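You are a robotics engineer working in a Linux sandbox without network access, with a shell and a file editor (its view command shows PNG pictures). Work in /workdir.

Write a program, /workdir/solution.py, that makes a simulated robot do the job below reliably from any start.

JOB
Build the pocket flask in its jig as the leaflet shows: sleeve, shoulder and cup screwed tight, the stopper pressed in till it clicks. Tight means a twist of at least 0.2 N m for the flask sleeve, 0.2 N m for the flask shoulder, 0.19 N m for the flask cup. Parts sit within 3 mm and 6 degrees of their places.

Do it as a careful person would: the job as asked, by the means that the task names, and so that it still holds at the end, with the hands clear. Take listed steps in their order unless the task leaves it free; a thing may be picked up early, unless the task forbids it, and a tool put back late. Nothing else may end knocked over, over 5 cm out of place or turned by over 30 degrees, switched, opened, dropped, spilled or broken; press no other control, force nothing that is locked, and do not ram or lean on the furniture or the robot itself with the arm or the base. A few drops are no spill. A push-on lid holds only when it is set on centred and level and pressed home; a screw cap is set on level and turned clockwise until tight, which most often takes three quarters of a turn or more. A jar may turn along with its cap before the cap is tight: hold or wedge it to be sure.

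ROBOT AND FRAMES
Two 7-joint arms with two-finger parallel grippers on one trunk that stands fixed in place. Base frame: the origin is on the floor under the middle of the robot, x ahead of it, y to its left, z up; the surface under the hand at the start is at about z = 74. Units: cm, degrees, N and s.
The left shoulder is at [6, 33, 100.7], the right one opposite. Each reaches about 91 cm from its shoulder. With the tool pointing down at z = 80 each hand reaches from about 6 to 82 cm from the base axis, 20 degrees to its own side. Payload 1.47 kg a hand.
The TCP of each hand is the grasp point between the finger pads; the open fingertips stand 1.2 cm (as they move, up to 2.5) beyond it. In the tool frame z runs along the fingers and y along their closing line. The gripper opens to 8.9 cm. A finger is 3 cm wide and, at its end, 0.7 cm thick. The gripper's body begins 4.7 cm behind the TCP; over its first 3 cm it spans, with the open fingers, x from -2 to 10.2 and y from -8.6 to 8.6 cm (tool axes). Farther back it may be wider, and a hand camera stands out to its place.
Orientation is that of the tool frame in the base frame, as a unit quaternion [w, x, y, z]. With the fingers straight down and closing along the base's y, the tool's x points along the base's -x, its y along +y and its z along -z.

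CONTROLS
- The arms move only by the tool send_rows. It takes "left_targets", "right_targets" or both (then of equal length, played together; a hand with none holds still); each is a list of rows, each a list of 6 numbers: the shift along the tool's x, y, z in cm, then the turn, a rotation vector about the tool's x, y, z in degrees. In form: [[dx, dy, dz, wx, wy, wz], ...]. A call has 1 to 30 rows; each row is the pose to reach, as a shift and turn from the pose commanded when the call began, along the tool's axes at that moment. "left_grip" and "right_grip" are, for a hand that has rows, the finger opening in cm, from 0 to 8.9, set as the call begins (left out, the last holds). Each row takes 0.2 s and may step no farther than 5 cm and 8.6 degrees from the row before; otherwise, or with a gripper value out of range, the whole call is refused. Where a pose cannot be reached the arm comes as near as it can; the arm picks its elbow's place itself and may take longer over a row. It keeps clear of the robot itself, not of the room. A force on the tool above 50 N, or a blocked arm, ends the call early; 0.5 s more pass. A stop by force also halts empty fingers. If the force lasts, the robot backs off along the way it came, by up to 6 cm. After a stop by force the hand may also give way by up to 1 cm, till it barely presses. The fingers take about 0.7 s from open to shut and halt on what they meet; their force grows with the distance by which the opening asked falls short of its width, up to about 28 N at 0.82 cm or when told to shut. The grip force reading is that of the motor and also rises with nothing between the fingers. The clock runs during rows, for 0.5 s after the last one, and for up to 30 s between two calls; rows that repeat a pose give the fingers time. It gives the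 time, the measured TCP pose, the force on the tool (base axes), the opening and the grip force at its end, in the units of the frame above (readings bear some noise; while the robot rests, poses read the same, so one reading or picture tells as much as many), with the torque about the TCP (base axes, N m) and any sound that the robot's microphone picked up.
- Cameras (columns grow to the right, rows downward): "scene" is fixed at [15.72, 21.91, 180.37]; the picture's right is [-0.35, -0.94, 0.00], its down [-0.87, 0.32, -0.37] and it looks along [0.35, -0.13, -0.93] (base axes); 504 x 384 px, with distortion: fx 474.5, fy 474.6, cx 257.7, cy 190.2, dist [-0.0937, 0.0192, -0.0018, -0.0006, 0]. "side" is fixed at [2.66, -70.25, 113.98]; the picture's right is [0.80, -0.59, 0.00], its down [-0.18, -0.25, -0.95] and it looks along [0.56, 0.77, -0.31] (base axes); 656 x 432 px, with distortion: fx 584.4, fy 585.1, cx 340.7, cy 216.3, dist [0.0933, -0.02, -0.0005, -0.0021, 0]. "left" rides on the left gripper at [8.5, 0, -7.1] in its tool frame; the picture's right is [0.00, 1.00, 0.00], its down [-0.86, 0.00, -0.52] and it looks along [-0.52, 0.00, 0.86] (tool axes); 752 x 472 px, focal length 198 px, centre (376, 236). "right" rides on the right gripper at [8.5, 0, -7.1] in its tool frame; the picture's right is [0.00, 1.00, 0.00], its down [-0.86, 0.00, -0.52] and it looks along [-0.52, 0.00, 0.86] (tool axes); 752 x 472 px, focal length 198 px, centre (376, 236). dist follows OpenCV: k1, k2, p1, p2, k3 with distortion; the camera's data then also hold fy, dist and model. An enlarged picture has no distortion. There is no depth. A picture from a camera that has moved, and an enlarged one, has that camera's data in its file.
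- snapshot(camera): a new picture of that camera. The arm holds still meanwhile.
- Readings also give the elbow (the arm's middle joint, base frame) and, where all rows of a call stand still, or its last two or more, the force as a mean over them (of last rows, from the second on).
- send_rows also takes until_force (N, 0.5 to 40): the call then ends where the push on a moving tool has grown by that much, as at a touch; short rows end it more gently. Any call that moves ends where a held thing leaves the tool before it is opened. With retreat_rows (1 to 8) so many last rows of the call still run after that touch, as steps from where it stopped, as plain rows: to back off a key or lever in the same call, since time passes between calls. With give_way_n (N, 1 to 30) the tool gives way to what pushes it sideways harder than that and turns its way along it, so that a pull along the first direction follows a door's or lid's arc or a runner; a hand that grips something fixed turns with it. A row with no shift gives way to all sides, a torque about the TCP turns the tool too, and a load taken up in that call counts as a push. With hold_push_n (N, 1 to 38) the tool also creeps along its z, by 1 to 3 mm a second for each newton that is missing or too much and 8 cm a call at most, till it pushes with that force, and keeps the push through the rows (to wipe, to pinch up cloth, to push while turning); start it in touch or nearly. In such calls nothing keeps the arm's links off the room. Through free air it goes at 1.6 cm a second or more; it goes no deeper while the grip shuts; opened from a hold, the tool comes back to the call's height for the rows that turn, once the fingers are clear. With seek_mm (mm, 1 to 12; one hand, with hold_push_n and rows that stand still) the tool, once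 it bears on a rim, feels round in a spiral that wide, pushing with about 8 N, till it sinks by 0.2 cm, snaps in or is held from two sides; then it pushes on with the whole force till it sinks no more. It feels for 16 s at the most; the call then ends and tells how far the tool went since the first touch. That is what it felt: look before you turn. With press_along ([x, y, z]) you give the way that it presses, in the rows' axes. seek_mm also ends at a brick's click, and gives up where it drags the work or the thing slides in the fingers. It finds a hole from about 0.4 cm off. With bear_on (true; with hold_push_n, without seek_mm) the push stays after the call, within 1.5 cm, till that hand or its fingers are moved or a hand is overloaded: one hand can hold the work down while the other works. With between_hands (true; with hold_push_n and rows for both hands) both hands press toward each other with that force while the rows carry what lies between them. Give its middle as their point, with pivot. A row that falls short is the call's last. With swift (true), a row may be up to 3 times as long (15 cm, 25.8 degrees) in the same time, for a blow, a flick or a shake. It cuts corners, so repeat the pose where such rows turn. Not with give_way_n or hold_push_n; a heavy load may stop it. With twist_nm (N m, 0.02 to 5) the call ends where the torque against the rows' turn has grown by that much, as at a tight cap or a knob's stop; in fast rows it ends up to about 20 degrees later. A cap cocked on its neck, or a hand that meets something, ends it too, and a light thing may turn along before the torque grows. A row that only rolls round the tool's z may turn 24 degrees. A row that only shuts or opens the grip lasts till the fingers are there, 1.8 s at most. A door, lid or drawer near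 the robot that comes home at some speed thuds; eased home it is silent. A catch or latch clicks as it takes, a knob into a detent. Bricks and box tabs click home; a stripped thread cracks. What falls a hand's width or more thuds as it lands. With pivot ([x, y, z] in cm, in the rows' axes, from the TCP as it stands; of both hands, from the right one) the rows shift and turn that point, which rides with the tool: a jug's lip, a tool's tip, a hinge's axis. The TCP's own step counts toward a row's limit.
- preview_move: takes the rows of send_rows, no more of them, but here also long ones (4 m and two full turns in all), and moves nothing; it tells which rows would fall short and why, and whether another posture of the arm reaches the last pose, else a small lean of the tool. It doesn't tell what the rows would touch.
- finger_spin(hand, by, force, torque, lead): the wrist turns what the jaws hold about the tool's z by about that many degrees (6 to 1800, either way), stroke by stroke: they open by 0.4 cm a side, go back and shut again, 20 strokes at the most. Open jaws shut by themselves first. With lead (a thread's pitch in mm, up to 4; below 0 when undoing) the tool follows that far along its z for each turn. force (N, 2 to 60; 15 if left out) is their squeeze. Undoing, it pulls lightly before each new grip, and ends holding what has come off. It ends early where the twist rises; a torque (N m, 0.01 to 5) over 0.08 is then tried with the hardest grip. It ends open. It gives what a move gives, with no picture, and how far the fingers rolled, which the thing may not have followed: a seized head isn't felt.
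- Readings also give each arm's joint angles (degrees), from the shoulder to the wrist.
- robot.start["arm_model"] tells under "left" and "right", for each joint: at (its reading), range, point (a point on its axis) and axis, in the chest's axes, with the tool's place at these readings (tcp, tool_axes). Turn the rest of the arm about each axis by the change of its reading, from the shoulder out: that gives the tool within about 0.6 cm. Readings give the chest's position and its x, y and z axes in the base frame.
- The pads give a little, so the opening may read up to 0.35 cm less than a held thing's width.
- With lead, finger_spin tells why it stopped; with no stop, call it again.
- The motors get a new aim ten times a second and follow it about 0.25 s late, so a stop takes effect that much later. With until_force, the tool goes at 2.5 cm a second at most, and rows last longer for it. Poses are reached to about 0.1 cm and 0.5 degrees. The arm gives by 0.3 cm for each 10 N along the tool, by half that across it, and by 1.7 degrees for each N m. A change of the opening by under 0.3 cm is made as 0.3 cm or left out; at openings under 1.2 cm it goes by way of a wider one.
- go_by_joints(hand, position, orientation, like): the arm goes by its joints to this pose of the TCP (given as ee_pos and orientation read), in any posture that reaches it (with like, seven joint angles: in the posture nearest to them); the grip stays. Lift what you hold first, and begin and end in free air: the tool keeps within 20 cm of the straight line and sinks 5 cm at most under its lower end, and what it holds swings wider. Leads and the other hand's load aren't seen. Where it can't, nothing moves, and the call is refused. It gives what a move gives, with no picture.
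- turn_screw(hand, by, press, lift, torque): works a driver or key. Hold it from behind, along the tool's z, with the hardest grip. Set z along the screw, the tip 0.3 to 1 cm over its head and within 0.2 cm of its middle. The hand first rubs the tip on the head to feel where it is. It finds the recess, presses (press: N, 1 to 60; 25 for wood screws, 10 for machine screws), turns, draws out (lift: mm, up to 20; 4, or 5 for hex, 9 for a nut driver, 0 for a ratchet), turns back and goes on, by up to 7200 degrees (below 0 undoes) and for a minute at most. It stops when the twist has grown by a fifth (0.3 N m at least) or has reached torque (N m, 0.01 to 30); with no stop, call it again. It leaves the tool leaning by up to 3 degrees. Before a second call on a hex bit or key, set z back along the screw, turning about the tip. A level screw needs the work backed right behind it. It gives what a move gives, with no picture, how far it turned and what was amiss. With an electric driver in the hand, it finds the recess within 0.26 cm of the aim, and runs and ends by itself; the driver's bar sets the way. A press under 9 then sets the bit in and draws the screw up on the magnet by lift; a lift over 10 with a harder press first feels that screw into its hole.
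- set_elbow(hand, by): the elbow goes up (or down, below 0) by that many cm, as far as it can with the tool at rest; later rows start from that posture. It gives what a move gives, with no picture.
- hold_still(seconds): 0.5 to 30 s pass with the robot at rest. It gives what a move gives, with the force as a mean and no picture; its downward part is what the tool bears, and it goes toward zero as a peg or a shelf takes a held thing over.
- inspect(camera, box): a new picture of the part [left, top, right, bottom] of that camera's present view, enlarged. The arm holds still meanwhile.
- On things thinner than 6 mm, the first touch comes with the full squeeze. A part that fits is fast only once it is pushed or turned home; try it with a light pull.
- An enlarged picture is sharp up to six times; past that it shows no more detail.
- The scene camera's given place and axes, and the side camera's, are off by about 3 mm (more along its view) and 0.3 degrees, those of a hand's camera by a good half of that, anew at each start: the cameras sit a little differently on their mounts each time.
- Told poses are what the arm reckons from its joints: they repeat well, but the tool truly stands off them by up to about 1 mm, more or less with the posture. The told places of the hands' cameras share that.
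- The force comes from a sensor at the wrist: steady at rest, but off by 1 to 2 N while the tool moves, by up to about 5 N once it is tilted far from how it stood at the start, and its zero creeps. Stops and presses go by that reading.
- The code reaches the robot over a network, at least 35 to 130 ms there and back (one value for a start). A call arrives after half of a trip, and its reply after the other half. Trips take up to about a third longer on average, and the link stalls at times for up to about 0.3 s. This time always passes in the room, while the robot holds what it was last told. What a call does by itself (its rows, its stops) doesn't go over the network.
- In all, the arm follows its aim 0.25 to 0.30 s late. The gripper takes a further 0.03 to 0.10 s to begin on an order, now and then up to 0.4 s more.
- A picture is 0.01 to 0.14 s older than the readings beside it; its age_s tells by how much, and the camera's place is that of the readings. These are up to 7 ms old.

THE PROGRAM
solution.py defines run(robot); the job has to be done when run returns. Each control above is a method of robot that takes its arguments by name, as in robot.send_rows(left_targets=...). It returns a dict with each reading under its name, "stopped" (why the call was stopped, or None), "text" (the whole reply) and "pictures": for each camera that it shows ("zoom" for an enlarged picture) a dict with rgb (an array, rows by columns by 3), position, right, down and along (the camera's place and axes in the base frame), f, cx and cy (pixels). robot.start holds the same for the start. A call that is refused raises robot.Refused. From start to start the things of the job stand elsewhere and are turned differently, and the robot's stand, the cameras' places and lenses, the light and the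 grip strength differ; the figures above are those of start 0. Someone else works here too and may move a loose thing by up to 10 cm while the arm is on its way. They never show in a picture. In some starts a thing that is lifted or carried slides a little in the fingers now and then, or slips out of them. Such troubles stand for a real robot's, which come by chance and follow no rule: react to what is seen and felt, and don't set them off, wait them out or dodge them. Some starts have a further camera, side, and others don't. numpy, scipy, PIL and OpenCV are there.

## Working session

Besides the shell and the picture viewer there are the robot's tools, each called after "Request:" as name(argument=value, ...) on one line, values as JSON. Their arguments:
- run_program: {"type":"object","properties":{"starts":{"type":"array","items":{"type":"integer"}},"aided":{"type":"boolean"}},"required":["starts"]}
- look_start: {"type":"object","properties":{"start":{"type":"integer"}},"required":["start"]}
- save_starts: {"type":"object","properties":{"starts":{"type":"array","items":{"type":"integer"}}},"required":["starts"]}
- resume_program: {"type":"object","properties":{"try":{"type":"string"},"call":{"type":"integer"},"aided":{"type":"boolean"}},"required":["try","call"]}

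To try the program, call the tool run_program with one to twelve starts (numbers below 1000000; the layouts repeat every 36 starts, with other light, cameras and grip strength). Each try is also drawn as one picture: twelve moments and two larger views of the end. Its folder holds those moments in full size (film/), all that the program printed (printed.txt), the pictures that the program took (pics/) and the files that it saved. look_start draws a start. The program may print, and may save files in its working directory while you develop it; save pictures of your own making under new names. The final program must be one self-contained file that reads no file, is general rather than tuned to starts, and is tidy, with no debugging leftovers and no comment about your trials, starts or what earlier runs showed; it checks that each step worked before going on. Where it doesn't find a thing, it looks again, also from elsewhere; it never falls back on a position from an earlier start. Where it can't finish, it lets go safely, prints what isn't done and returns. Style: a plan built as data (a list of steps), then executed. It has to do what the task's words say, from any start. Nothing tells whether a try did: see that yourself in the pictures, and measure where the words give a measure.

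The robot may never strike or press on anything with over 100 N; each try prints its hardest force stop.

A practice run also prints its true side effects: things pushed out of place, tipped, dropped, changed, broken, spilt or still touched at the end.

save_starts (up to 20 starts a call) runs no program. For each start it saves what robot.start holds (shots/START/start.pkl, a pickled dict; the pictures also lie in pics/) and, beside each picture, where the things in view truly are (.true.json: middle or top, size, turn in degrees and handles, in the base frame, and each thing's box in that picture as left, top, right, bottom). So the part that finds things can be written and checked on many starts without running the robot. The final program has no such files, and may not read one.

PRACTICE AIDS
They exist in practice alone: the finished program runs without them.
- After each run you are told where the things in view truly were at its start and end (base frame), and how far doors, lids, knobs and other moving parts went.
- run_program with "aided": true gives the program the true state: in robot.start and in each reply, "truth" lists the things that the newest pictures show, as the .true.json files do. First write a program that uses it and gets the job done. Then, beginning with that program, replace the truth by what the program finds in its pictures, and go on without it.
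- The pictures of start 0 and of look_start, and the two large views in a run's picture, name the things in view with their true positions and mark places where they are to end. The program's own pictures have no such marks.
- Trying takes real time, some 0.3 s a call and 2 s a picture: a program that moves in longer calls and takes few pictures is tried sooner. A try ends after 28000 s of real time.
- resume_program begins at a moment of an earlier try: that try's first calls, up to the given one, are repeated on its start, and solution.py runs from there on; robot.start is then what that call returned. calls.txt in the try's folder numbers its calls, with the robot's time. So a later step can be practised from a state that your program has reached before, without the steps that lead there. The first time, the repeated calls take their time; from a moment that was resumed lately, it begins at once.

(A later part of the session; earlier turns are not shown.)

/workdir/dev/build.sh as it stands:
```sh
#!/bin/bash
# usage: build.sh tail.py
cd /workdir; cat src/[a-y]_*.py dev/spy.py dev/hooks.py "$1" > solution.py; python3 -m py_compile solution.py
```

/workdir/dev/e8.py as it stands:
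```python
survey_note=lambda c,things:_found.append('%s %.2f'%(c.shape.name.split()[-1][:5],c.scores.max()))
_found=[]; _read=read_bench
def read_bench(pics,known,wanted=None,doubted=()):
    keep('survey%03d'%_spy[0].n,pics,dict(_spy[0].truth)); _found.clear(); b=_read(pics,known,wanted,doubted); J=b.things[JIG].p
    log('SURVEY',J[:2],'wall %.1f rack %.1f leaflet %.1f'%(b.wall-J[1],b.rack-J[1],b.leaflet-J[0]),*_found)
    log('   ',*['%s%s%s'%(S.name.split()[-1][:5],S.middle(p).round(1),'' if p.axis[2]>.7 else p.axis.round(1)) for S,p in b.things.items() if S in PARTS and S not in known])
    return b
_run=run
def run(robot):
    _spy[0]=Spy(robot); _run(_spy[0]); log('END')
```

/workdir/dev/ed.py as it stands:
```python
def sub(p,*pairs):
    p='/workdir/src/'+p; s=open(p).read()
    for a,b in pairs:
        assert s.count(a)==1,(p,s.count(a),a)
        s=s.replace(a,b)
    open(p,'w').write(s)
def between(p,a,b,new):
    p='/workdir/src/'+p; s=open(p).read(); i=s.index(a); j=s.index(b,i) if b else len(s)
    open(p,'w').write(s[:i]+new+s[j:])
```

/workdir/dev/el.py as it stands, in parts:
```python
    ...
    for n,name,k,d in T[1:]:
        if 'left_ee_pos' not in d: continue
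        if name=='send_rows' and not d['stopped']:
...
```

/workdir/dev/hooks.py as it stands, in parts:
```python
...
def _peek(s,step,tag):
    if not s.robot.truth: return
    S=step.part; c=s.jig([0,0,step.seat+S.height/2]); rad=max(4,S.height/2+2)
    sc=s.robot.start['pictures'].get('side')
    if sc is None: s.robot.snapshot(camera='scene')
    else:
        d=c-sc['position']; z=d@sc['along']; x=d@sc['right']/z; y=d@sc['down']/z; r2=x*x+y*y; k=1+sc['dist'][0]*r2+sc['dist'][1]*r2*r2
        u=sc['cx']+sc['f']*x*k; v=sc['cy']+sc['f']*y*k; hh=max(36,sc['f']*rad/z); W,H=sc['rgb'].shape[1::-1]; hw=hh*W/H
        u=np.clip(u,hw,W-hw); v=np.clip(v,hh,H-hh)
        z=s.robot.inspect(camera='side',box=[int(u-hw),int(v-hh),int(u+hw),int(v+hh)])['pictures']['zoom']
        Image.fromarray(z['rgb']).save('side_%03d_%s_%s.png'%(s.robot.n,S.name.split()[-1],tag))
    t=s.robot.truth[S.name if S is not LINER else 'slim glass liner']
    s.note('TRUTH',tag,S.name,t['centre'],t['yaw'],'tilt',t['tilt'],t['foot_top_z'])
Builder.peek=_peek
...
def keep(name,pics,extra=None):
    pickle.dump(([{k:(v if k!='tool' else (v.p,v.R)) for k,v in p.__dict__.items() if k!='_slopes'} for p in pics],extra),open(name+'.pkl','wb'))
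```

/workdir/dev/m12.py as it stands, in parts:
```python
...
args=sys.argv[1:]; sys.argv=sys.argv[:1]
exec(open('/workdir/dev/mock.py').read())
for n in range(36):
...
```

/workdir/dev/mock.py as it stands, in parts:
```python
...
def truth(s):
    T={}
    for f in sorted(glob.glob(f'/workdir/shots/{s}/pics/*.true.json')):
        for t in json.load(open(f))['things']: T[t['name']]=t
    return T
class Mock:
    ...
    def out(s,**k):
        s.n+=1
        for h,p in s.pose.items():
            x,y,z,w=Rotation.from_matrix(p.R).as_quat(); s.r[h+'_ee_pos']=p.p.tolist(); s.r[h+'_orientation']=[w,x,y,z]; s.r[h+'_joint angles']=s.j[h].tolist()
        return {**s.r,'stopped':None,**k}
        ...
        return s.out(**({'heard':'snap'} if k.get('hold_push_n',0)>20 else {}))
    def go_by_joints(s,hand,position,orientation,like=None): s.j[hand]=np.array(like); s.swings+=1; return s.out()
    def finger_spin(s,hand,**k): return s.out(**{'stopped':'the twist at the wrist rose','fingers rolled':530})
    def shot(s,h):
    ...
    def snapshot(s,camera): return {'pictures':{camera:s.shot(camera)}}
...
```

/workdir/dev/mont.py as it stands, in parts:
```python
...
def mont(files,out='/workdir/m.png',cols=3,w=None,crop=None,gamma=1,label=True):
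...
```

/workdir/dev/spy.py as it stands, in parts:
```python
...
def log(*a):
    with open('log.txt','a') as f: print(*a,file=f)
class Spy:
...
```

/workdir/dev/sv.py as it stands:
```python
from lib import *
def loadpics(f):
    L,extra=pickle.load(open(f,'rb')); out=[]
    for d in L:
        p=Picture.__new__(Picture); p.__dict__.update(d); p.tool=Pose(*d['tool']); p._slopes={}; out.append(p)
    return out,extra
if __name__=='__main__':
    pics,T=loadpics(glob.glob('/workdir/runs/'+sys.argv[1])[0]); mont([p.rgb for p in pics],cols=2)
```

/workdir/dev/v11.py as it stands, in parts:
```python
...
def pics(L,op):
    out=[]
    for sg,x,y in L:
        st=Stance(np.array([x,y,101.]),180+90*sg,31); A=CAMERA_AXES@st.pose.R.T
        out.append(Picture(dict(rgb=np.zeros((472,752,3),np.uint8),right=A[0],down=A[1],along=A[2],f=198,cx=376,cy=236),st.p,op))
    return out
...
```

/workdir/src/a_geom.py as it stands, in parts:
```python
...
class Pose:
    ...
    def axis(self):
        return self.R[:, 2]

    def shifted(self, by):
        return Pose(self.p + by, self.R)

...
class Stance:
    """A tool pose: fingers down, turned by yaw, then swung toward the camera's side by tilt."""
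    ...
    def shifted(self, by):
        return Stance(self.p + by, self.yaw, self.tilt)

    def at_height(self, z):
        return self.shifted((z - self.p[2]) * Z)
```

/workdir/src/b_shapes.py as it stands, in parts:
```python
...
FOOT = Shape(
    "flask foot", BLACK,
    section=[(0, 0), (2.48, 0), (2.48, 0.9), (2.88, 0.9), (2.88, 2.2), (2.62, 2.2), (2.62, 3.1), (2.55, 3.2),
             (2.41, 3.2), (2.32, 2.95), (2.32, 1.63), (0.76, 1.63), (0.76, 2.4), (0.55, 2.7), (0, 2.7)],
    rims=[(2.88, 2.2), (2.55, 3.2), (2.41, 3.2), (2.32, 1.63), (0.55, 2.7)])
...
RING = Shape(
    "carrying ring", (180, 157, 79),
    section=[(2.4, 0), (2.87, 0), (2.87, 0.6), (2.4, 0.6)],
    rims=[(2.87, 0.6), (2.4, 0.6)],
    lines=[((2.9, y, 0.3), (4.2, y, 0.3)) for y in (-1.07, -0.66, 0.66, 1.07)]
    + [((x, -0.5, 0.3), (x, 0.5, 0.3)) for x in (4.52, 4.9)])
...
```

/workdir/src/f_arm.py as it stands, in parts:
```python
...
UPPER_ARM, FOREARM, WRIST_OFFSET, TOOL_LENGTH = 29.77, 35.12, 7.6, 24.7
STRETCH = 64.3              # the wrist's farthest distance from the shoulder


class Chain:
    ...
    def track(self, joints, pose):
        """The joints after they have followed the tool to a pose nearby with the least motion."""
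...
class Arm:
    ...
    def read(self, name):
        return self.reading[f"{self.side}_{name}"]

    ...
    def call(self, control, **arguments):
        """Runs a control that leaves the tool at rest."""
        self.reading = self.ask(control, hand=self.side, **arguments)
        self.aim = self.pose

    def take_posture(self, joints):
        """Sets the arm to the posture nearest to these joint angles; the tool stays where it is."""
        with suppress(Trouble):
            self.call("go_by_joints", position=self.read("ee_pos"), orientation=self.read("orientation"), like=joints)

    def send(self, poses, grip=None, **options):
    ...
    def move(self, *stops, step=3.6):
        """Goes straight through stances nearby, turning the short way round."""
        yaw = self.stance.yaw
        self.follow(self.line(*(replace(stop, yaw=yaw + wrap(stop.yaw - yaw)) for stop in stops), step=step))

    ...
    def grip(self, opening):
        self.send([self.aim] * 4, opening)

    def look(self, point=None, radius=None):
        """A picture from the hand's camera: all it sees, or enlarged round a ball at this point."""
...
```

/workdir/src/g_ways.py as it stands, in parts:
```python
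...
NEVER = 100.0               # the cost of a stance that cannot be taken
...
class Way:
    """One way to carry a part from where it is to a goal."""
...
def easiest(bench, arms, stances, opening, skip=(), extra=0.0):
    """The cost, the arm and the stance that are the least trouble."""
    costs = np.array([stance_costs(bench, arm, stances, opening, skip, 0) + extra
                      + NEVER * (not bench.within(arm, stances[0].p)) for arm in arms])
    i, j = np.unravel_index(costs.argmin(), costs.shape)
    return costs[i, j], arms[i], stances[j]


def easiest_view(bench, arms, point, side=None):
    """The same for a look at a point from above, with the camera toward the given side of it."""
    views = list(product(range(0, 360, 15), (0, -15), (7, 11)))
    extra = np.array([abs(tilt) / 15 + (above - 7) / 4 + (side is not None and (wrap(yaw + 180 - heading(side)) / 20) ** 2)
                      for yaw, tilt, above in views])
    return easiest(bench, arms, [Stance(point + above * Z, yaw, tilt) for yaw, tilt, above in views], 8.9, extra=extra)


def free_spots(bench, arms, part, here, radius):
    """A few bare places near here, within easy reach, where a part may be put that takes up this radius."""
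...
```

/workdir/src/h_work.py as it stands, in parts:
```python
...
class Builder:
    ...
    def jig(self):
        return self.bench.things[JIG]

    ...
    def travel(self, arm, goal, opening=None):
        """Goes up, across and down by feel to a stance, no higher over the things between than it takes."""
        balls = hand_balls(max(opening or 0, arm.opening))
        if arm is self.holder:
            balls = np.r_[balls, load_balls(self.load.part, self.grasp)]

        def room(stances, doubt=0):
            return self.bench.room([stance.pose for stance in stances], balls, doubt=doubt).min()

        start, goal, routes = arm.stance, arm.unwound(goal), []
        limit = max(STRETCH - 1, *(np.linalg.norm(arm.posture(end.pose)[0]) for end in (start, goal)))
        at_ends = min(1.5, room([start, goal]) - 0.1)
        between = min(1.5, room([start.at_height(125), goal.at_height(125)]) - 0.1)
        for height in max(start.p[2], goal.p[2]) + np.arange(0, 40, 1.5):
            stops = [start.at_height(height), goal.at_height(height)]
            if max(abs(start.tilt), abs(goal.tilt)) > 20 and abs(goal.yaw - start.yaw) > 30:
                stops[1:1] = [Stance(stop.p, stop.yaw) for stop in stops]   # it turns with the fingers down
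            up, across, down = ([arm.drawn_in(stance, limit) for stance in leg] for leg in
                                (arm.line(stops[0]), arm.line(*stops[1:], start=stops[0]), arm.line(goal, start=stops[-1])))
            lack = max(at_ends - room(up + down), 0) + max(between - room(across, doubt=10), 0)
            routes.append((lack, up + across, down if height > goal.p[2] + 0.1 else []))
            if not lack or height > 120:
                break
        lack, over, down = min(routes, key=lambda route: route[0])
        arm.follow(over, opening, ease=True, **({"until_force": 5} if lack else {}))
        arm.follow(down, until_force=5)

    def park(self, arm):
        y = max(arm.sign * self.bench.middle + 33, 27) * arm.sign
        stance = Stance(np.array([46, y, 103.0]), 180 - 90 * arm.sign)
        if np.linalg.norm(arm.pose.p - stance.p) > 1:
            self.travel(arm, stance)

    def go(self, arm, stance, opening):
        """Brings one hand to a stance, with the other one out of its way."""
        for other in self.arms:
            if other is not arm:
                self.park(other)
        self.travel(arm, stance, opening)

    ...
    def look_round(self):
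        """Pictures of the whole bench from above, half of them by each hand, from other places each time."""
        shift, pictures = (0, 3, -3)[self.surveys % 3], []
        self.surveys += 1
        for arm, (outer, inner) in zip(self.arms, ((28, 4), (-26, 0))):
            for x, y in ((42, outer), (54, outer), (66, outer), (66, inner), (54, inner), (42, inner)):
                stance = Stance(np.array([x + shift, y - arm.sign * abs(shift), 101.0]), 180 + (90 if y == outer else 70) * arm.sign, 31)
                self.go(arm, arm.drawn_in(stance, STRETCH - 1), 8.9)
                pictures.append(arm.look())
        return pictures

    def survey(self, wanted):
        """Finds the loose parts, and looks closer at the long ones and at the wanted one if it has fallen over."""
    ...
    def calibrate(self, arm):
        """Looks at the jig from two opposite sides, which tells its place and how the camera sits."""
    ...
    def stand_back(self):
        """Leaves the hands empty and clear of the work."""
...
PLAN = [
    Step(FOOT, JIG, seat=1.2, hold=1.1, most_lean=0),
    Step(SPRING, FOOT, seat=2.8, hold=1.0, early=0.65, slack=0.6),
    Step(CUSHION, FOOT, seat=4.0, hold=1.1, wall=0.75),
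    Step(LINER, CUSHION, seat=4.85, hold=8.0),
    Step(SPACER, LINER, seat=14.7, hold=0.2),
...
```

View /workdir/m.png

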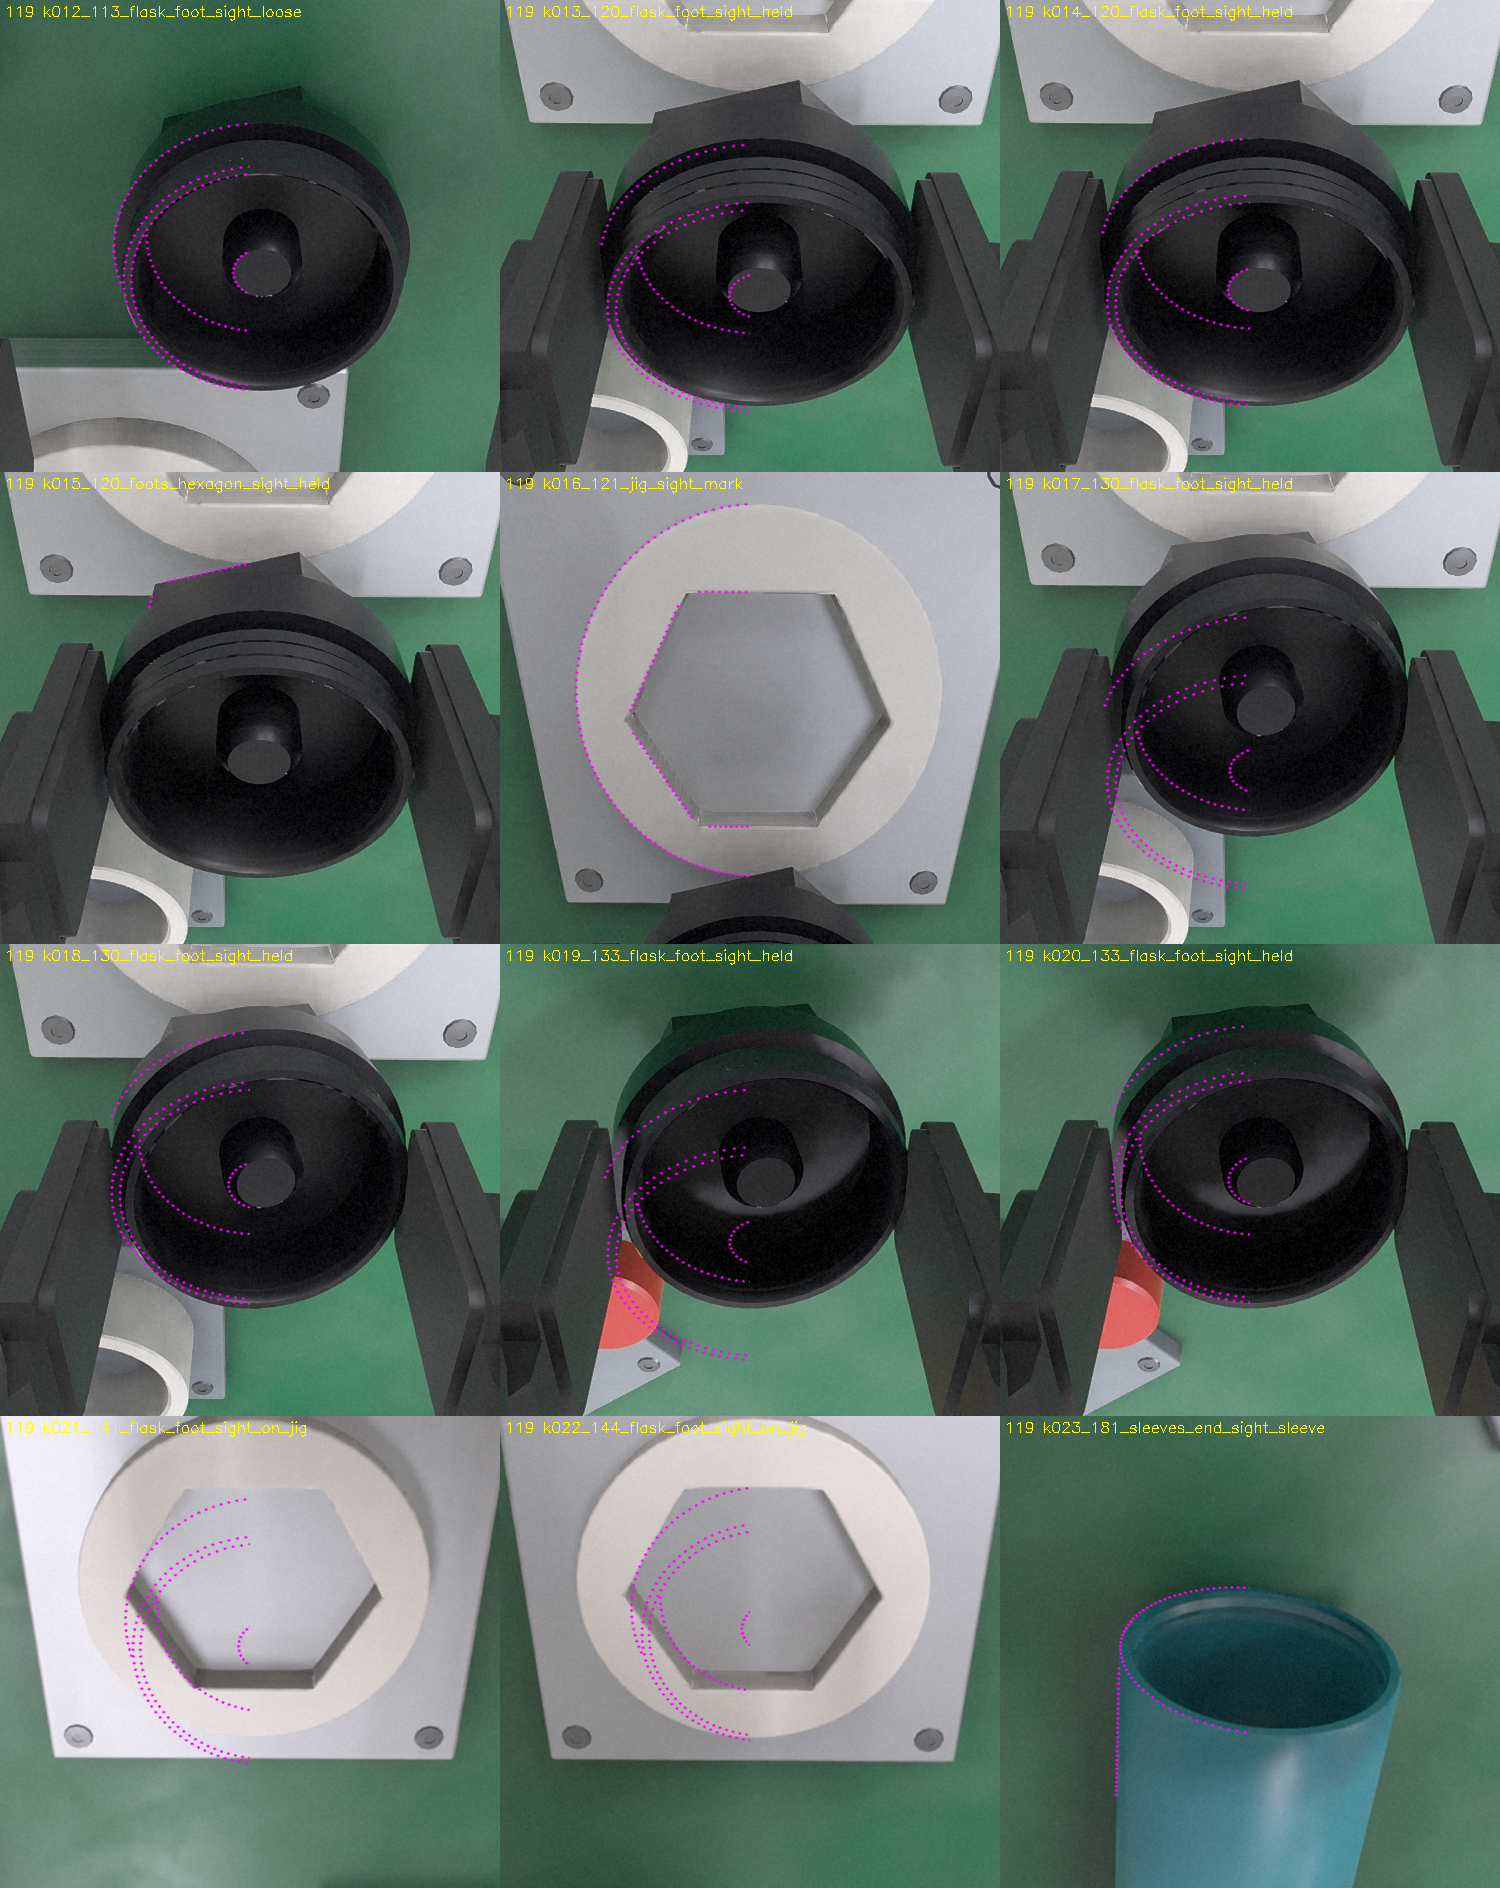

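```bash
cd /workdir && python3 - <<'EOF'
exec(open('/workdir/dev/ed.py').read())
sub('f_arm.py',
("STRETCH = 64.3              # the wrist's farthest distance from the shoulder\n",
"STRETCH = 64.3              # the wrist's farthest distance from the shoulder\nELBOW_UP = [0, -15, 0, 120, 0, 75, -90]     # a posture of the joints that is far from all their stops\n"),
("""    def take_posture(self, joints):
        \"\"\"Sets the arm to the posture nearest to these joint angles; the tool stays where it is.\"\"\"
        with suppress(Trouble):
            self.call("go_by_joints", position=self.read("ee_pos"), orientation=self.read("orientation"), like=joints)
""","""    def take_posture(self, joints, pose=None):
        \"\"\"Sets the arm to the posture nearest to these joint angles, with the tool at this pose or where it is.\"\"\"
        pose = pose or self.pose
        x, y, z, w = Rotation.from_matrix(pose.R).as_quat().tolist()
        with suppress(Trouble):
            self.call("go_by_joints", position=pose.p.tolist(), orientation=[w, x, y, z], like=joints)
"""))
sub('h_work.py',
("""    def park(self, arm):
        y = max(arm.sign * self.bench.middle + 33, 27) * arm.sign
        stance = Stance(np.array([46, y, 103.0]), 180 - 90 * arm.sign)
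        if np.linalg.norm(arm.pose.p - stance.p) > 1:
            self.travel(arm, stance)
""","""    def park(self, arm):
        \"\"\"Takes a hand up and to its own side, and untwists the arm there if need be.\"\"\"
        y = max(arm.sign * self.bench.middle + 33, 27) * arm.sign
        stance = Stance(np.array([46, y, 103.0]), 180 - 90 * arm.sign)
        if np.linalg.norm(arm.pose.p - stance.p) > 1:
            if not self.surveys:
                arm.take_posture(ELBOW_UP, stance.pose)
            self.travel(arm, stance)
            if abs(arm.read("joint angles")[2]) > 60:
                arm.take_posture(ELBOW_UP)
"""),
("""        shift, pictures = (0, 3, -3)[self.surveys % 3], []
        self.surveys += 1
""","""        shift, pictures = (0, 3, -3)[self.surveys % 3], []
        if not self.surveys:
            for arm in self.arms:
                arm.take_posture(ELBOW_UP, self.rest(arm).pose)
        self.surveys += 1
"""))
between('h_work.py',"    def park(self, arm):","    def go(self","""    def rest(self, arm):
        \"\"\"Where a hand waits: up and to its own side.\"\"\"
        return Stance(np.array([46, max(arm.sign * self.bench.middle + 33, 27) * arm.sign, 103.0]), 180 - 90 * arm.sign)

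    def park(self, arm):
        if np.linalg.norm(arm.pose.p - self.rest(arm).p) > 1:
            self.travel(arm, self.rest(arm))
            if abs(arm.read("joint angles")[2]) > 60:
                arm.take_posture(ELBOW_UP)

""")
between('h_work.py',"        for height in max(start.p[2], goal.p[2]) + np.arange","            if max(abs(start.tilt)","""        for height in start.p[2] + np.arange(0, 45, 1.5):
            stops = [start.at_height(height), goal.at_height(max(height, goal.p[2]))]
""")
sub('h_work.py',("room(across, doubt=10)","room(across, doubt=2 if arm is self.holder else 10)"),
("""            for x, y in ((42, outer), (54, outer), (66, outer), (66, inner), (54, inner), (42, inner)):
                stance = Stance(np.array([x + shift, y - arm.sign * abs(shift), 101.0]), 180 + (90 if y == outer else 70) * arm.sign, 31)
""","""            for x, y, yaw in [(x, outer, 90) for x in (42, 54, 66)] + [(x, inner, 70) for x in (66, 54, 42)]:
                stance = Stance(np.array([x + shift, y - arm.sign * abs(shift), 101.0]), 180 + yaw * arm.sign, 31)
"""))
s=open('/workdir/dev/mock.py').read()
s=s.replace("def go_by_joints(s,hand,position,orientation,like=None): s.j[hand]=np.array(like); s.swings+=1; return s.out()",
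"def go_by_joints(s,hand,position,orientation,like=None):\n        w,x,y,z=orientation; s.pose[hand]=Pose(np.array(position),Rotation.from_quat([x,y,z,w]).as_matrix()); s.j[hand]=s.arm[hand].chain.track(np.array(like,float),s.pose[hand]); s.swings+=1; return s.out()")
open('/workdir/dev/mock.py','w').write(s)
EOF
cat > dev/e9.py <<'EOF'
def drops(b,modes,rng):
    for step,mode in modes:
        S=step.part; st=replace(step,wall=0.0,soft=True,way_round=None) if step.wall else replace(step,way_round=None)
        try:
            pose=b.bench.things[S]; lean=-45 if mode=='flip' else 0
            c,arm,pick=easiest(b.bench,b.arms,[st.stance(pose,y,lean) for y in range(0,360,10)],st.width+1.6,[S])
            if c>=NEVER:
                lean=-25; c,arm,pick=easiest(b.bench,b.arms,[st.stance(pose,y,lean) for y in range(0,360,10)],st.width+1.6,[S])
            if c>=NEVER: log('skip',S.name); continue
            b.pick(st,Way(c,arm,lean,pick.yaw,pick.yaw,pose))
            if mode=='edge':
                a=np.radians(rng.uniform(90,270)); d=np.array([np.cos(a),np.sin(a),0]); spots=[b.jig.p+d/np.abs(d).max()*rng.uniform(5.2,6.6)]; tilt=0; h=rng.uniform(10,20)
            else:
                spots=free_spots(b.bench,[arm],S,pose.p,S.radius+1); tilt=82; h=S.radius+4.5
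            c,_,go=min((easiest(b.bench,[arm],[Stance(p+h*Z,y,tilt) for y in range(0,360,10)],st.width+2) for p in spots),key=lambda e:e[0])
            if c>=NEVER: c,_,go=min((easiest(b.bench,[arm],[Stance(p+(h+4)*Z,y,65) for y in range(0,360,10)],st.width+2) for p in spots),key=lambda e:e[0])
            b.travel(arm,go); where=b.held; arm.grip(st.width+1.5); b.holder=None
            arm.move(arm.stance.shifted(6*Z)); b.robot.snapshot(camera='scene'); b.robot.snapshot(camera=arm.side)
            t=b.robot.truth[S.name]; log('DROP',S.name,mode,where.p.round(1),where.axis.round(2),'->',t['centre'],t['tilt'],t['yaw'])
            b.bench.things[S]=Pose(np.r_[t['centre'][:2],74])
        except Trouble as e:
            log('TROUBLE',S.name,e); b.holder=None
def views(b,parts):
    for S in parts:
        t=b.robot.truth[S.name]; c=np.array(t['centre']); pics=[]
        if c[2]<73: continue
        for side in (Y,-Y,-X):
            try:
                cost,arm,st=easiest_view(b.bench,b.arms,np.r_[c[:2],t['foot_top_z'][1]],side)
                if cost>=NEVER: continue
                b.go(arm,st,8.9); pics.append(arm.look(c,np.hypot(S.radius,S.height/2)+1.5+2*(S is RING)))
            except Trouble as e: log('TROUBLE view',e)
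        keep('view_'+S.name.replace(' ','_'),pics,dict(b.robot.truth[S.name])); log('VIEW',S.name,b.robot.truth[S.name])
def run(robot):
    _spy[0]=spy=Spy(robot); b=Builder(spy); b.survey(FOOT)
    for arm in b.arms[::-1]: b.calibrate(arm)
    rng=np.random.default_rng(int(abs(robot.start['left_ee_pos'][0])*1000)); steps=[s for s in PLAN if not s.part.long]
    k=int(rng.integers(3)); modes=[(s,('flip','side','flip','side','edge')[(i+k+int(rng.integers(2)))%5]) for i,s in enumerate(steps)]
    drops(b,modes,rng); log('DROPPED at',spy.n)
    keep('after',b.look_round(),dict(spy.truth))
    for s in steps:
        t=spy.truth[s.part.name]; b.bench.things[s.part]=Pose(np.r_[t['centre'][:2],max(74,t['foot_top_z'][1]-s.part.height)])
    views(b,[s.part for s in steps]); b.stand_back(); log('END',spy.n)
EOF
dev/build.sh dev/e8.py; python3 dev/mock.py 2 11 20 7 | grep calls; dev/build.sh dev/e9.py
```

```text
2 calls 211 rows 1860 swings 10 19s      END
11 calls 204 rows 1778 swings 11 15s      END
20 calls 207 rows 1746 swings 7 16s      END
7 calls 212 rows 1829 swings 12 17s      END
```

Request:
run_program(starts=[0,3,4,9,13,17], aided=true)

```text
start 0: the program ran to its end; ended at 855 s after 307 calls; force stops 0; side effects: none; picture: runs/024_start0/film.png
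truly, at the start (base frame, cm): flask foot middle [37.0, 34.3, 75.6], turned 117.0 degrees; foot spring middle [69.8, 6.1, 74.8], turned 68.0 degrees; liner cushion middle [42.9, 25.8, 75.1], turned 94.0 degrees; slim glass liner middle [39.7, -7.7, 80.2], turned 60.0 degrees; spacer ring middle [40.5, 46.5, 74.6], turned 94.0 degrees; neck seal middle [66.1, -26.5, 74.4], turned -11.0 degrees; carrying ring middle [62.5, -15.6, 76.3], turned -90.0 degrees; inner beaker middle [49.5, -23.4, 75.3], turned 82.0 degrees; flask sleeve middle [59.3, 38.9, 76.9], turned -173.0 degrees; flask shoulder middle [53.8, -2.3, 76.0], turned 3.0 degrees; flask stopper middle [41.8, -18.6, 75.3], turned -74.0 degrees; flask cup middle [52.4, -10.5, 76.0], turned -106.0 degrees; temperature probe middle [45.7, -41.4, 74.7], turned 0.0 degrees; temperature probe middle [37.7, -41.4, 74.7], turned 0.0 degrees; temperature probe middle [41.7, -42.6, 74.7], turned 0.0 degrees; temperature probe middle [49.7, -42.6, 74.7], turned 0.0 degrees
truly, at the end (base frame, cm): flask foot middle [37.4, 32.2, 75.6], turned -48.0 degrees; foot spring middle [58.2, 52.0, 75.0], turned 39.0 degrees; liner cushion middle [45.4, 14.1, 75.1], turned 28.0 degrees; slim glass liner middle [39.7, -7.7, 80.2], turned 60.0 degrees; spacer ring middle [37.3, 9.3, 74.6], turned 168.0 degrees; neck seal middle [63.7, -32.6, 74.4], turned -46.0 degrees; carrying ring middle [62.5, -15.6, 76.3], turned -90.0 degrees; inner beaker middle [41.7, -1.9, 75.3], turned -137.0 degrees; flask sleeve middle [59.3, 38.9, 76.9], turned -173.0 degrees; flask shoulder middle [70.0, -25.9, 76.0], turned 1.0 degrees; flask stopper middle [55.4, 3.6, 76.5], turned -115.0 degrees; flask cup middle [49.9, -29.9, 76.8], turned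 164.0 degrees; temperature probe middle [45.7, -41.4, 74.7], turned 0.0 degrees; test flask middle [64.5, -45.0, 83.9], turned -90.0 degrees; temperature probe middle [49.7, -42.6, 74.7], turned 0.0 degrees; temperature probe middle [41.7, -42.6, 74.7], turned 0.0 degrees

start 3: the program ran to its end; ended at 861 s after 323 calls; force stops 0; side effects: none; picture: runs/024_start3/film.png
truly, at the start (base frame, cm): flask foot middle [40.0, 16.2, 75.6], turned 71.0 degrees; foot spring middle [45.6, -36.6, 74.8], turned 47.0 degrees; liner cushion middle [38.1, 37.3, 75.1], turned 91.0 degrees; slim glass liner middle [59.2, 26.4, 80.2], turned -76.0 degrees; spacer ring middle [64.3, 9.0, 74.6], turned -17.0 degrees; neck seal middle [36.8, -18.3, 74.4], turned -48.0 degrees; carrying ring middle [57.5, -25.6, 76.3], turned -90.0 degrees; inner beaker middle [39.4, -10.4, 75.3], turned 53.0 degrees; flask sleeve middle [44.1, 28.5, 76.9], turned -7.0 degrees; flask shoulder middle [34.7, -27.7, 76.0], turned -88.0 degrees; flask stopper middle [46.5, -25.5, 75.3], turned -134.0 degrees; flask cup middle [48.8, -14.8, 76.0], turned 105.0 degrees; test flask middle [59.5, -55.0, 83.9], turned -90.0 degrees; temperature probe middle [48.7, -51.4, 74.7], turned 0.0 degrees; leaflet middle [82.1, 8.3, 87.3], turned -92.0 degrees; temperature probe middle [40.7, -51.4, 74.7], turned 0.0 degrees
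truly, at the end (base frame, cm): flask foot middle [45.7, 22.7, 75.6], turned -46.0 degrees; foot spring middle [49.6, -49.8, 75.2], turned 92.0 degrees; liner cushion middle [44.0, 17.7, 75.8], turned -143.0 degrees; slim glass liner middle [59.2, 26.4, 80.2], turned -76.0 degrees; spacer ring middle [38.1, -7.0, 74.6], turned 41.0 degrees; neck seal middle [53.1, -37.5, 74.4], turned -167.0 degrees; carrying ring middle [71.3, -41.2, 74.3], turned -20.0 degrees; inner beaker middle [40.4, 6.3, 75.3], turned -132.0 degrees; flask sleeve middle [44.2, 29.1, 77.0], turned 84.0 degrees; flask shoulder middle [61.4, -40.0, 76.0], turned 114.0 degrees; flask stopper middle [28.7, -0.9, 75.6], turned -132.0 degrees; flask cup middle [50.4, 21.5, 76.8], turned 81.0 degrees; test flask middle [59.5, -55.0, 83.9], turned -90.0 degrees; temperature probe middle [48.6, -51.4, 74.7], turned 3.0 degrees; temperature probe middle [40.7, -51.4, 74.7], turned 0.0 degrees; temperature probe middle [44.7, -52.6, 74.7], turned 0.0 degrees

start 4: the program crashed; ended at 99 s after 41 calls; force stops 0; side effects: none; picture: runs/024_start4/film.png
truly, at the start (base frame, cm): flask foot middle [65.5, -5.7, 75.6], turned -163.0 degrees; foot spring middle [52.7, -36.4, 74.8], turned 87.0 degrees; liner cushion middle [49.6, 7.2, 75.1], turned 134.0 degrees; slim glass liner middle [44.0, 26.5, 80.2], turned 18.0 degrees; spacer ring middle [62.7, 37.9, 74.6], turned 41.0 degrees; neck seal middle [50.8, -16.2, 74.4], turned 69.0 degrees; carrying ring middle [57.5, -25.6, 76.3], turned -90.0 degrees; inner beaker middle [46.5, 17.0, 75.3], turned 136.0 degrees; flask sleeve middle [61.6, 22.7, 76.9], turned 128.0 degrees; flask shoulder middle [35.7, -6.3, 76.0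], turned 149.0 degrees; flask stopper middle [43.1, -34.6, 75.3], turned -85.0 degrees; flask cup middle [47.4, -24.0, 76.0], turned 111.0 degrees; test flask middle [59.5, -55.0, 83.9], turned -90.0 degrees; temperature probe middle [48.7, -51.4, 74.7], turned 0.0 degrees; temperature probe middle [40.7, -51.4, 74.7], turned 0.0 degrees; temperature probe middle [44.7, -52.6, 74.7], turned 0.0 degrees
truly, at the end (base frame, cm): flask foot middle [65.5, -5.7, 75.6], turned -163.0 degrees; foot spring middle [52.7, -36.4, 74.8], turned 87.0 degrees; liner cushion middle [49.6, 7.2, 75.1], turned 134.0 degrees; slim glass liner middle [44.0, 26.5, 80.2], turned 18.0 degrees; spacer ring middle [62.7, 37.9, 74.6], turned 41.0 degrees; neck seal middle [50.8, -16.2, 74.4], turned 69.0 degrees; carrying ring middle [57.5, -25.6, 76.3], turned -90.0 degrees; inner beaker middle [46.5, 17.0, 75.3], turned 136.0 degrees; flask sleeve middle [59.4, 30.7, 77.0], turned -105.0 degrees; flask shoulder middle [35.7, -6.3, 76.0], turned 149.0 degrees; flask stopper middle [43.1, -34.6, 75.3], turned -85.0 degrees; flask cup middle [47.4, -24.0, 76.0], turned 111.0 degrees; leaflet middle [81.8, 10.7, 87.3], turned -89.0 degrees; test flask middle [59.5, -55.0, 83.9], turned -90.0 degrees; temperature probe middle [48.7, -51.4, 74.7], turned 0.0 degrees; temperature probe middle [40.7, -51.4, 74.7], turned 0.0 degrees
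Traceback (most recent call last):
  File "solution.py", line 1778, in run
    _spy[0]=spy=Spy(robot); b=Builder(spy); b.survey(FOOT)
                                            ~~~~~~~~^^^^^^
  File "solution.py", line 1280, in survey
    self.sight_sleeve()
    ~~~~~~~~~~~~~~~~~^^
  File "solution.py", line 1310, in sight_sleeve
    raise self.doubt(SLEEVE)
<run_path>.Trouble: the flask sleeve is not where it was seen

start 9: the program ran to its end; ended at 856 s after 307 calls; force stops 0; side effects: none; picture: runs/024_start9/film.png
truly, at the start (base frame, cm): flask foot middle [50.1, 14.9, 75.6], turned 10.0 degrees; foot spring middle [38.2, -3.2, 74.8], turned 94.0 degrees; liner cushion middle [72.6, 9.0, 75.1], turned -88.0 degrees; slim glass liner middle [54.6, 29.3, 80.2], turned 107.0 degrees; spacer ring middle [58.3, 40.3, 74.6], turned 16.0 degrees; neck seal middle [43.8, -1.0, 74.4], turned -179.0 degrees; carrying ring middle [62.5, -20.6, 76.3], turned -90.0 degrees; inner beaker middle [52.6, -7.7, 75.3], turned -97.0 degrees; flask sleeve middle [42.7, 31.2, 76.9], turned 88.0 degrees; flask shoulder middle [64.3, -4.1, 76.0], turned 73.0 degrees; flask stopper middle [45.1, -12.2, 75.3], turned -94.0 degrees; flask cup middle [39.5, 9.4, 76.0], turned 125.0 degrees
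truly, at the end (base frame, cm): flask foot middle [48.9, 27.3, 75.6], turned 117.0 degrees; foot spring middle [61.1, 37.8, 74.8], turned 85.0 degrees; liner cushion middle [67.0, 10.6, 75.1], turned -92.0 degrees; slim glass liner middle [54.6, 29.4, 80.2], turned 106.0 degrees; spacer ring middle [68.2, 37.5, 74.6], turned -122.0 degrees; neck seal middle [43.8, -1.1, 74.4], turned 177.0 degrees; carrying ring middle [53.9, -44.6, 75.0], turned -96.0 degrees; inner beaker middle [40.9, 3.7, 76.3], turned -90.0 degrees; flask sleeve middle [42.7, 31.2, 76.9], turned 88.0 degrees; flask shoulder middle [46.5, 14.3, 76.0], turned 31.0 degrees; flask stopper middle [48.1, 5.5, 75.6], turned -91.0 degrees; flask cup middle [53.7, 16.0, 76.0], turned 77.0 degrees; temperature probe middle [45.7, -46.4, 74.7], turned 0.0 degrees; test flask middle [64.5, -50.0, 83.9], turned -90.0 degrees; temperature probe middle [53.7, -46.4, 74.7], turned 0.0 degrees; temperature probe middle [49.7, -47.6, 74.7], turned 0.0 degrees

start 13: the program ran to its end; ended at 821 s after 307 calls; force stops 0; side effects: none; picture: runs/024_start13/film.png
truly, at the start (base frame, cm): flask foot middle [34.5, 23.9, 75.6], turned 100.0 degrees; foot spring middle [47.5, -18.7, 74.8], turned 83.0 degrees; liner cushion middle [59.6, 13.2, 75.1], turned 78.0 degrees; slim glass liner middle [64.8, -7.4, 80.2], turned -37.0 degrees; spacer ring middle [36.7, 13.5, 74.6], turned 67.0 degrees; neck seal middle [33.9, -11.9, 74.4], turned -166.0 degrees; carrying ring middle [57.5, -20.6, 76.3], turned -90.0 degrees; inner beaker middle [41.8, -32.8, 75.3], turned -107.0 degrees; flask sleeve middle [50.7, 30.4, 76.9], turned 19.0 degrees; flask shoulder middle [51.4, -5.9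, 76.0], turned -54.0 degrees; flask stopper middle [41.3, -6.8, 75.3], turned 94.0 degrees; flask cup middle [64.2, 2.3, 76.0], turned 134.0 degrees; test flask middle [59.5, -50.0, 83.9], turned -90.0 degrees; leaflet middle [81.8, 1.9, 87.3], turned -95.0 degrees; temperature probe middle [40.7, -46.4, 74.7], turned 0.0 degrees
truly, at the end (base frame, cm): flask foot middle [43.0, 19.3, 75.6], turned 99.0 degrees; foot spring middle [52.0, -39.3, 75.0], turned -5.0 degrees; liner cushion middle [62.9, 39.6, 75.1], turned -71.0 degrees; slim glass liner middle [64.8, -7.4, 80.2], turned -37.0 degrees; spacer ring middle [43.7, 13.7, 74.6], turned -30.0 degrees; neck seal middle [35.7, 9.8, 74.4], turned -131.0 degrees; carrying ring middle [37.5, -7.9, 74.3], turned -46.0 degrees; inner beaker middle [47.7, -39.0, 75.3], turned 85.0 degrees; flask sleeve middle [45.9, 48.6, 77.0], turned -75.0 degrees; flask shoulder middle [47.4, -12.1, 76.0], turned 56.0 degrees; flask stopper middle [59.0, 26.2, 75.3], turned 48.0 degrees; flask cup middle [66.8, 21.7, 76.0], turned -60.0 degrees; test flask middle [59.5, -50.0, 83.9], turned -90.0 degrees; temperature probe middle [48.7, -46.4, 74.7], turned -1.0 degrees; temperature probe middle [40.7, -46.4, 74.7], turned 0.0 degrees; temperature probe middle [44.7, -47.6, 74.7], turned 0.0 degrees

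start 17: the program ran to its end; ended at 833 s after 307 calls; force stops 0; side effects: none; picture: runs/024_start17/film.png
truly, at the start (base frame, cm): flask foot middle [49.6, -14.3, 75.6], turned 80.0 degrees; foot spring middle [58.6, -43.0, 74.8], turned -60.0 degrees; liner cushion middle [71.3, 17.5, 75.1], turned 143.0 degrees; slim glass liner middle [52.1, 12.3, 80.2], turned -33.0 degrees; spacer ring middle [57.2, 34.2, 74.6], turned 2.0 degrees; neck seal middle [41.6, 8.7, 74.4], turned -158.0 degrees; carrying ring middle [62.4, -25.5, 76.3], turned -90.0 degrees; inner beaker middle [51.7, -25.3, 75.3], turned 76.0 degrees; flask sleeve middle [41.0, 24.3, 76.9], turned 58.0 degrees; flask shoulder middle [40.9, -7.5, 76.0], turned -104.0 degrees; flask stopper middle [70.8, 9.3, 75.3], turned 62.0 degrees; flask cup middle [43.2, -37.4, 76.0], turned -11.0 degrees; temperature probe middle [45.7, -51.4, 74.7], turned 0.0 degrees; temperature probe middle [37.7, -51.4, 74.7], turned 0.0 degrees; temperature probe middle [41.7, -52.6, 74.7], turned 0.0 degrees; temperature probe middle [53.7, -51.4, 74.7], turned 0.0 degrees
truly, at the end (base frame, cm): flask foot middle [46.7, -46.7, 75.9], turned 38.0 degrees; foot spring middle [64.9, -43.8, 74.8], turned -58.0 degrees; liner cushion middle [71.3, 17.6, 75.1], turned 141.0 degrees; slim glass liner middle [52.1, 12.3, 80.2], turned -33.0 degrees; spacer ring middle [56.7, 34.7, 74.6], turned -161.0 degrees; neck seal middle [45.1, 22.6, 75.8], turned -48.0 degrees; carrying ring middle [70.8, -50.5, 74.6], turned -64.0 degrees; inner beaker middle [42.6, 16.8, 75.3], turned -57.0 degrees; flask sleeve middle [39.4, 25.3, 77.0], turned 148.0 degrees; flask shoulder middle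 [37.1, -7.7, 76.0], turned -115.0 degrees; flask stopper middle [47.2, -3.3, 75.3], turned 124.0 degrees; flask cup middle [54.6, -32.8, 76.0], turned -109.0 degrees; temperature probe middle [45.7, -51.2, 74.7], turned -15.0 degrees; test flask middle [64.5, -55.0, 83.9], turned -90.0 degrees; temperature probe middle [49.7, -52.6, 74.7], turned -5.0 degrees; temperature probe middle [53.7, -51.4, 74.7], turned 0.0 degrees
```

```bash
cd /workdir/runs && for s in 0 3 9 13 17; do echo == $s; grep "DROP\|TROUBLE\|skip" 024_start$s/log.txt | cut -c1-150; done; grep -h VIEW 024_start*/log.txt | python3 -c "
import sys,re,collections
R=collections.defaultdict(list)
for l in sys.stdin:
    d=eval(l[l.index('{'):]); R[d['name']].append((d['centre'][2],d['tilt']))
for k,v in R.items(): print(k,v)"
```

```text
== 0
DROP flask foot flip [48.6 32.2 81.6] [ 0.48 -0.83 -0.29] -> [45.9, 37.1, 75.6] 0 -47.0
DROP foot spring flip [58.5 50.2 82.3] [ 0.5  -0.87  0.  ] -> [58.2, 52.0, 75.0] 90 39.0
DROP liner cushion edge [50.5 13.7 83.9] [ 0.01 -0.    1.  ] -> [45.4, 14.1, 75.1] 0 28.0
DROP spacer ring edge [49.9  7.9 87.4] [-0.  0.  1.] -> [37.3, 9.3, 74.6] 180 168.0
DROP neck seal flip [ 68.5 -36.1  80.2] [ 0.    0.95 -0.3 ] -> [63.7, -32.6, 74.4] 180 -46.0
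DROP flask shoulder flip [ 71.1 -30.5  81.5] [-0.17  0.94 -0.29] -> [70.0, -25.9, 76.0] 180 1.0
TROUBLE carrying ring it lies otherwise than it seemed to
DROP flask stopper edge [55.4  3.6 81.3] [-0.01  0.01  1.  ] -> [55.4, 3.6, 76.5] 0 -115.0
DROP inner beaker edge [50.8  3.7 81.7] [-0.    0.01  1.  ] -> [41.7, -1.9, 75.3] 180 -137.0
DROP flask cup flip [ 51.3 -30.3  81.3] [ 0.33  0.9  -0.29] -> [49.9, -29.9, 76.8] 90 164.0
DROPPED at 178
== 3
DROP flask foot side [44.4 20.  80.9] [ 0.34 -0.93  0.14] -> [45.6, 22.4, 75.6] 0 -47.0
DROP foot spring side [ 59.9 -45.8  81.9] [0.45 0.78 0.42] -> [49.6, -49.8, 75.2] 32 92.0
DROP liner cushion side [42.7 16.2 80.5] [-0.34 -0.93  0.14] -> [44.0, 17.6, 75.8] 21 -143.0
DROP spacer ring edge [46.2 -5.  89.4] [-0.   -0.01  1.  ] -> [38.1, -7.7, 76.0] 140 -13.0
DROP neck seal flip [ 53.9 -41.6  80.3] [ 0.48  0.83 -0.29] -> [53.1, -37.5, 74.4] 180 -167.0
DROP flask shoulder flip [ 60.8 -44.4  81.5] [ 0.17  0.94 -0.29] -> [61.4, -40.0, 76.0] 180 114.0
DROP carrying ring side [ 67.9 -35.2  81.1] [-0.18  0.97  0.14] -> [71.3, -41.2, 74.3] 0 -20.0
DROP flask stopper flip [31.2  5.7 81.1] [ 0.78 -0.14 -0.6 ] -> [28.7, -0.9, 75.6] 90 -132.0
DROP inner beaker side [32.2  7.6 80.2] [ 0.98 -0.17  0.14] -> [40.4, 6.3, 75.3] 180 -132.0
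DROP flask cup edge [51.5  5.2 90.2] [-0. -0.  1.] -> [50.4, 21.5, 76.8] 90 81.0
DROPPED at 196
== 9
DROP flask foot side [52.5 25.3 80.9] [ 0.   -0.99  0.14] -> [48.9, 27.3, 75.6] 0 117.0
DROP foot spring flip [61.9 33.6 82.4] [ 0.18 -0.98  0.  ] -> [61.1, 37.8, 74.8] 180 85.0
TROUBLE liner cushion the liner cushion is not where it was seen
DROP spacer ring flip [68.5 42.8 81. ] [-0.   -0.96 -0.29] -> [68.2, 37.5, 74.6] 180 -122.0
DROP neck seal side [46.6 20.7 80. ] [-0.   -0.99  0.14] -> [43.8, -1.1, 74.4] 0 177.0
DROP flask shoulder side [46.5 20.9 80.9] [-0.   -0.99  0.14] -> [46.5, 14.3, 76.0] 180 31.0
DROP carrying ring side [ 55.4 -40.1  81.1] [0.49 0.86 0.14] -> [53.9, -44.6, 75.0] 10 -96.0
DROP flask stopper edge [51.1  5.3 86.3] [-0.  0.  1.] -> [48.1, 5.5, 75.6] 90 -91.0
DROP inner beaker edge [50.9  0.8 87.9] [ 0. -0.  1.] -> [40.9, 3.7, 76.3] 90 -90.0
DROP flask cup flip [51.9 23.3 81.4] [ 0.17 -0.94 -0.3 ] -> [53.7, 16.0, 76.0] 180 77.0
DROPPED at 185
== 13
TROUBLE flask foot the flask foot is not where it was seen
DROP foot spring side [ 57.4 -35.2  82. ] [0.   0.91 0.42] -> [52.0, -39.3, 75.0] 90 -5.0
DROP liner cushion side [62.9 37.3 80.5] [ 0.17 -0.97  0.14] -> [62.9, 39.6, 75.1] 0 -71.0
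DROP spacer ring edge [46.9  9.5 82.2] [ 0. -0.  1.] -> [43.7, 13.7, 74.6] 0 -30.0
DROP neck seal flip [37.5  7.7 80.2] [-0.61  0.74 -0.29] -> [35.7, 9.8, 74.4] 180 -131.0
DROP flask shoulder side [ 45.  -18.9  80.9] [0.17 0.97 0.15] -> [47.4, -12.1, 76.0] 180 56.0
DROP carrying ring side [36.3 -4.  81. ] [-0.34  0.93  0.13] -> [37.5, -7.9, 74.3] 0 -46.0
DROP flask stopper edge [47.  10.5 86.7] [ 0. -0.  1.] -> [59.0, 26.2, 75.3] 180 48.0
DROP inner beaker flip [ 42.6 -40.4  80.8] [ 0.73  0.62 -0.29] -> [47.7, -39.0, 75.3] 180 85.0
DROP flask cup side [68.6 29.  80.8] [-0.34 -0.93  0.14] -> [66.8, 21.7, 76.0] 180 -60.0
DROPPED at 188
== 17
DROP flask foot flip [ 47.8 -45.4  81.5] [ 0.73  0.62 -0.29] -> [46.7, -46.7, 75.9] 8 38.0
TROUBLE foot spring the foot spring is not where it was seen
TROUBLE liner cushion stopped in row 4 (left hand): the held thing left the tool; the commanded pose is now the measured one
DROP spacer ring flip [55.2 37.4 81.1] [ 0.48 -0.83 -0.29] -> [56.7, 34.7, 74.6] 180 -161.0
DROP neck seal flip [48.2 18.9 80.2] [ 0.73  0.62 -0.29] -> [45.1, 22.6, 75.8] 90 -48.0
DROP flask shoulder side [42.5 -6.8 80.9] [-0.64 -0.75  0.14] -> [37.1, -7.7, 76.0] 180 -115.0
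DROP carrying ring side [ 66.1 -45.3  81. ] [0.17 0.97 0.14] -> [70.8, -50.5, 74.6] 7 -64.0
DROP flask stopper edge [50.8 -3.4 86.8] [-0. -0.  1.] -> [47.2, -3.3, 75.3] 180 124.0
DROP inner beaker edge [50.7  5.  88.3] [-0.01 -0.    1.  ] -> [42.6, 16.8, 75.3] 180 -57.0
DROP flask cup side [ 48.6 -39.5  80.8] [0.63 0.76 0.14] -> [54.6, -32.8, 76.0] 180 -109.0
DROPPED at 184
flask foot [(75.6, 0), (75.6, 0), (75.9, 8), (75.6, 0), (75.6, 0)]
foot spring [(75.0, 90), (75.0, 90), (74.8, 0), (75.2, 32), (74.8, 180)]
liner cushion [(75.1, 0), (75.1, 0), (75.1, 0), (75.8, 21), (75.1, 0)]
spacer ring [(74.6, 180), (74.6, 0), (74.6, 180), (74.6, 0), (74.6, 180)]
neck seal [(74.4, 180), (74.4, 180), (75.8, 90), (74.4, 180), (74.4, 0)]
flask shoulder [(76.0, 180), (76.0, 180), (76.0, 180), (76.0, 180), (76.0, 180)]
carrying ring [(76.3, 0), (74.3, 0), (74.6, 7), (74.3, 0), (75.0, 10)]
flask stopper [(76.5, 0), (75.3, 180), (75.3, 180), (75.6, 90), (75.6, 90)]
inner beaker [(75.3, 180), (75.3, 180), (75.3, 180), (75.3, 180), (76.3, 90)]
flask cup [(76.8, 90), (76.0, 180), (76.0, 180), (76.8, 90), (76.0, 180)]
```

```bash
cd /workdir/dev && cat > v1.py <<'EOF'
from sv import *
ims=[]
for name in sys.argv[2:]:
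  for f in sorted(glob.glob(f'/workdir/runs/{sys.argv[1]}/view_*{name}.pkl')):
    pics,t=loadpics(f)
    if not pics: continue
    im=cv2.resize(np.ascontiguousarray(pics[0].rgb[:,140:612]),(300,300),interpolation=cv2.INTER_AREA); cv2.putText(im,f.split('/')[-2][4:]+' t%d z%.1f'%(t['tilt'],t['centre'][2]),(4,16),0,.5,(255,255,0),1); ims.append(im)
mont(ims,cols=5)
EOF
python3 v1.py '024*' foot spring cushion spacer_ring seal
```

```text
(no output)
```

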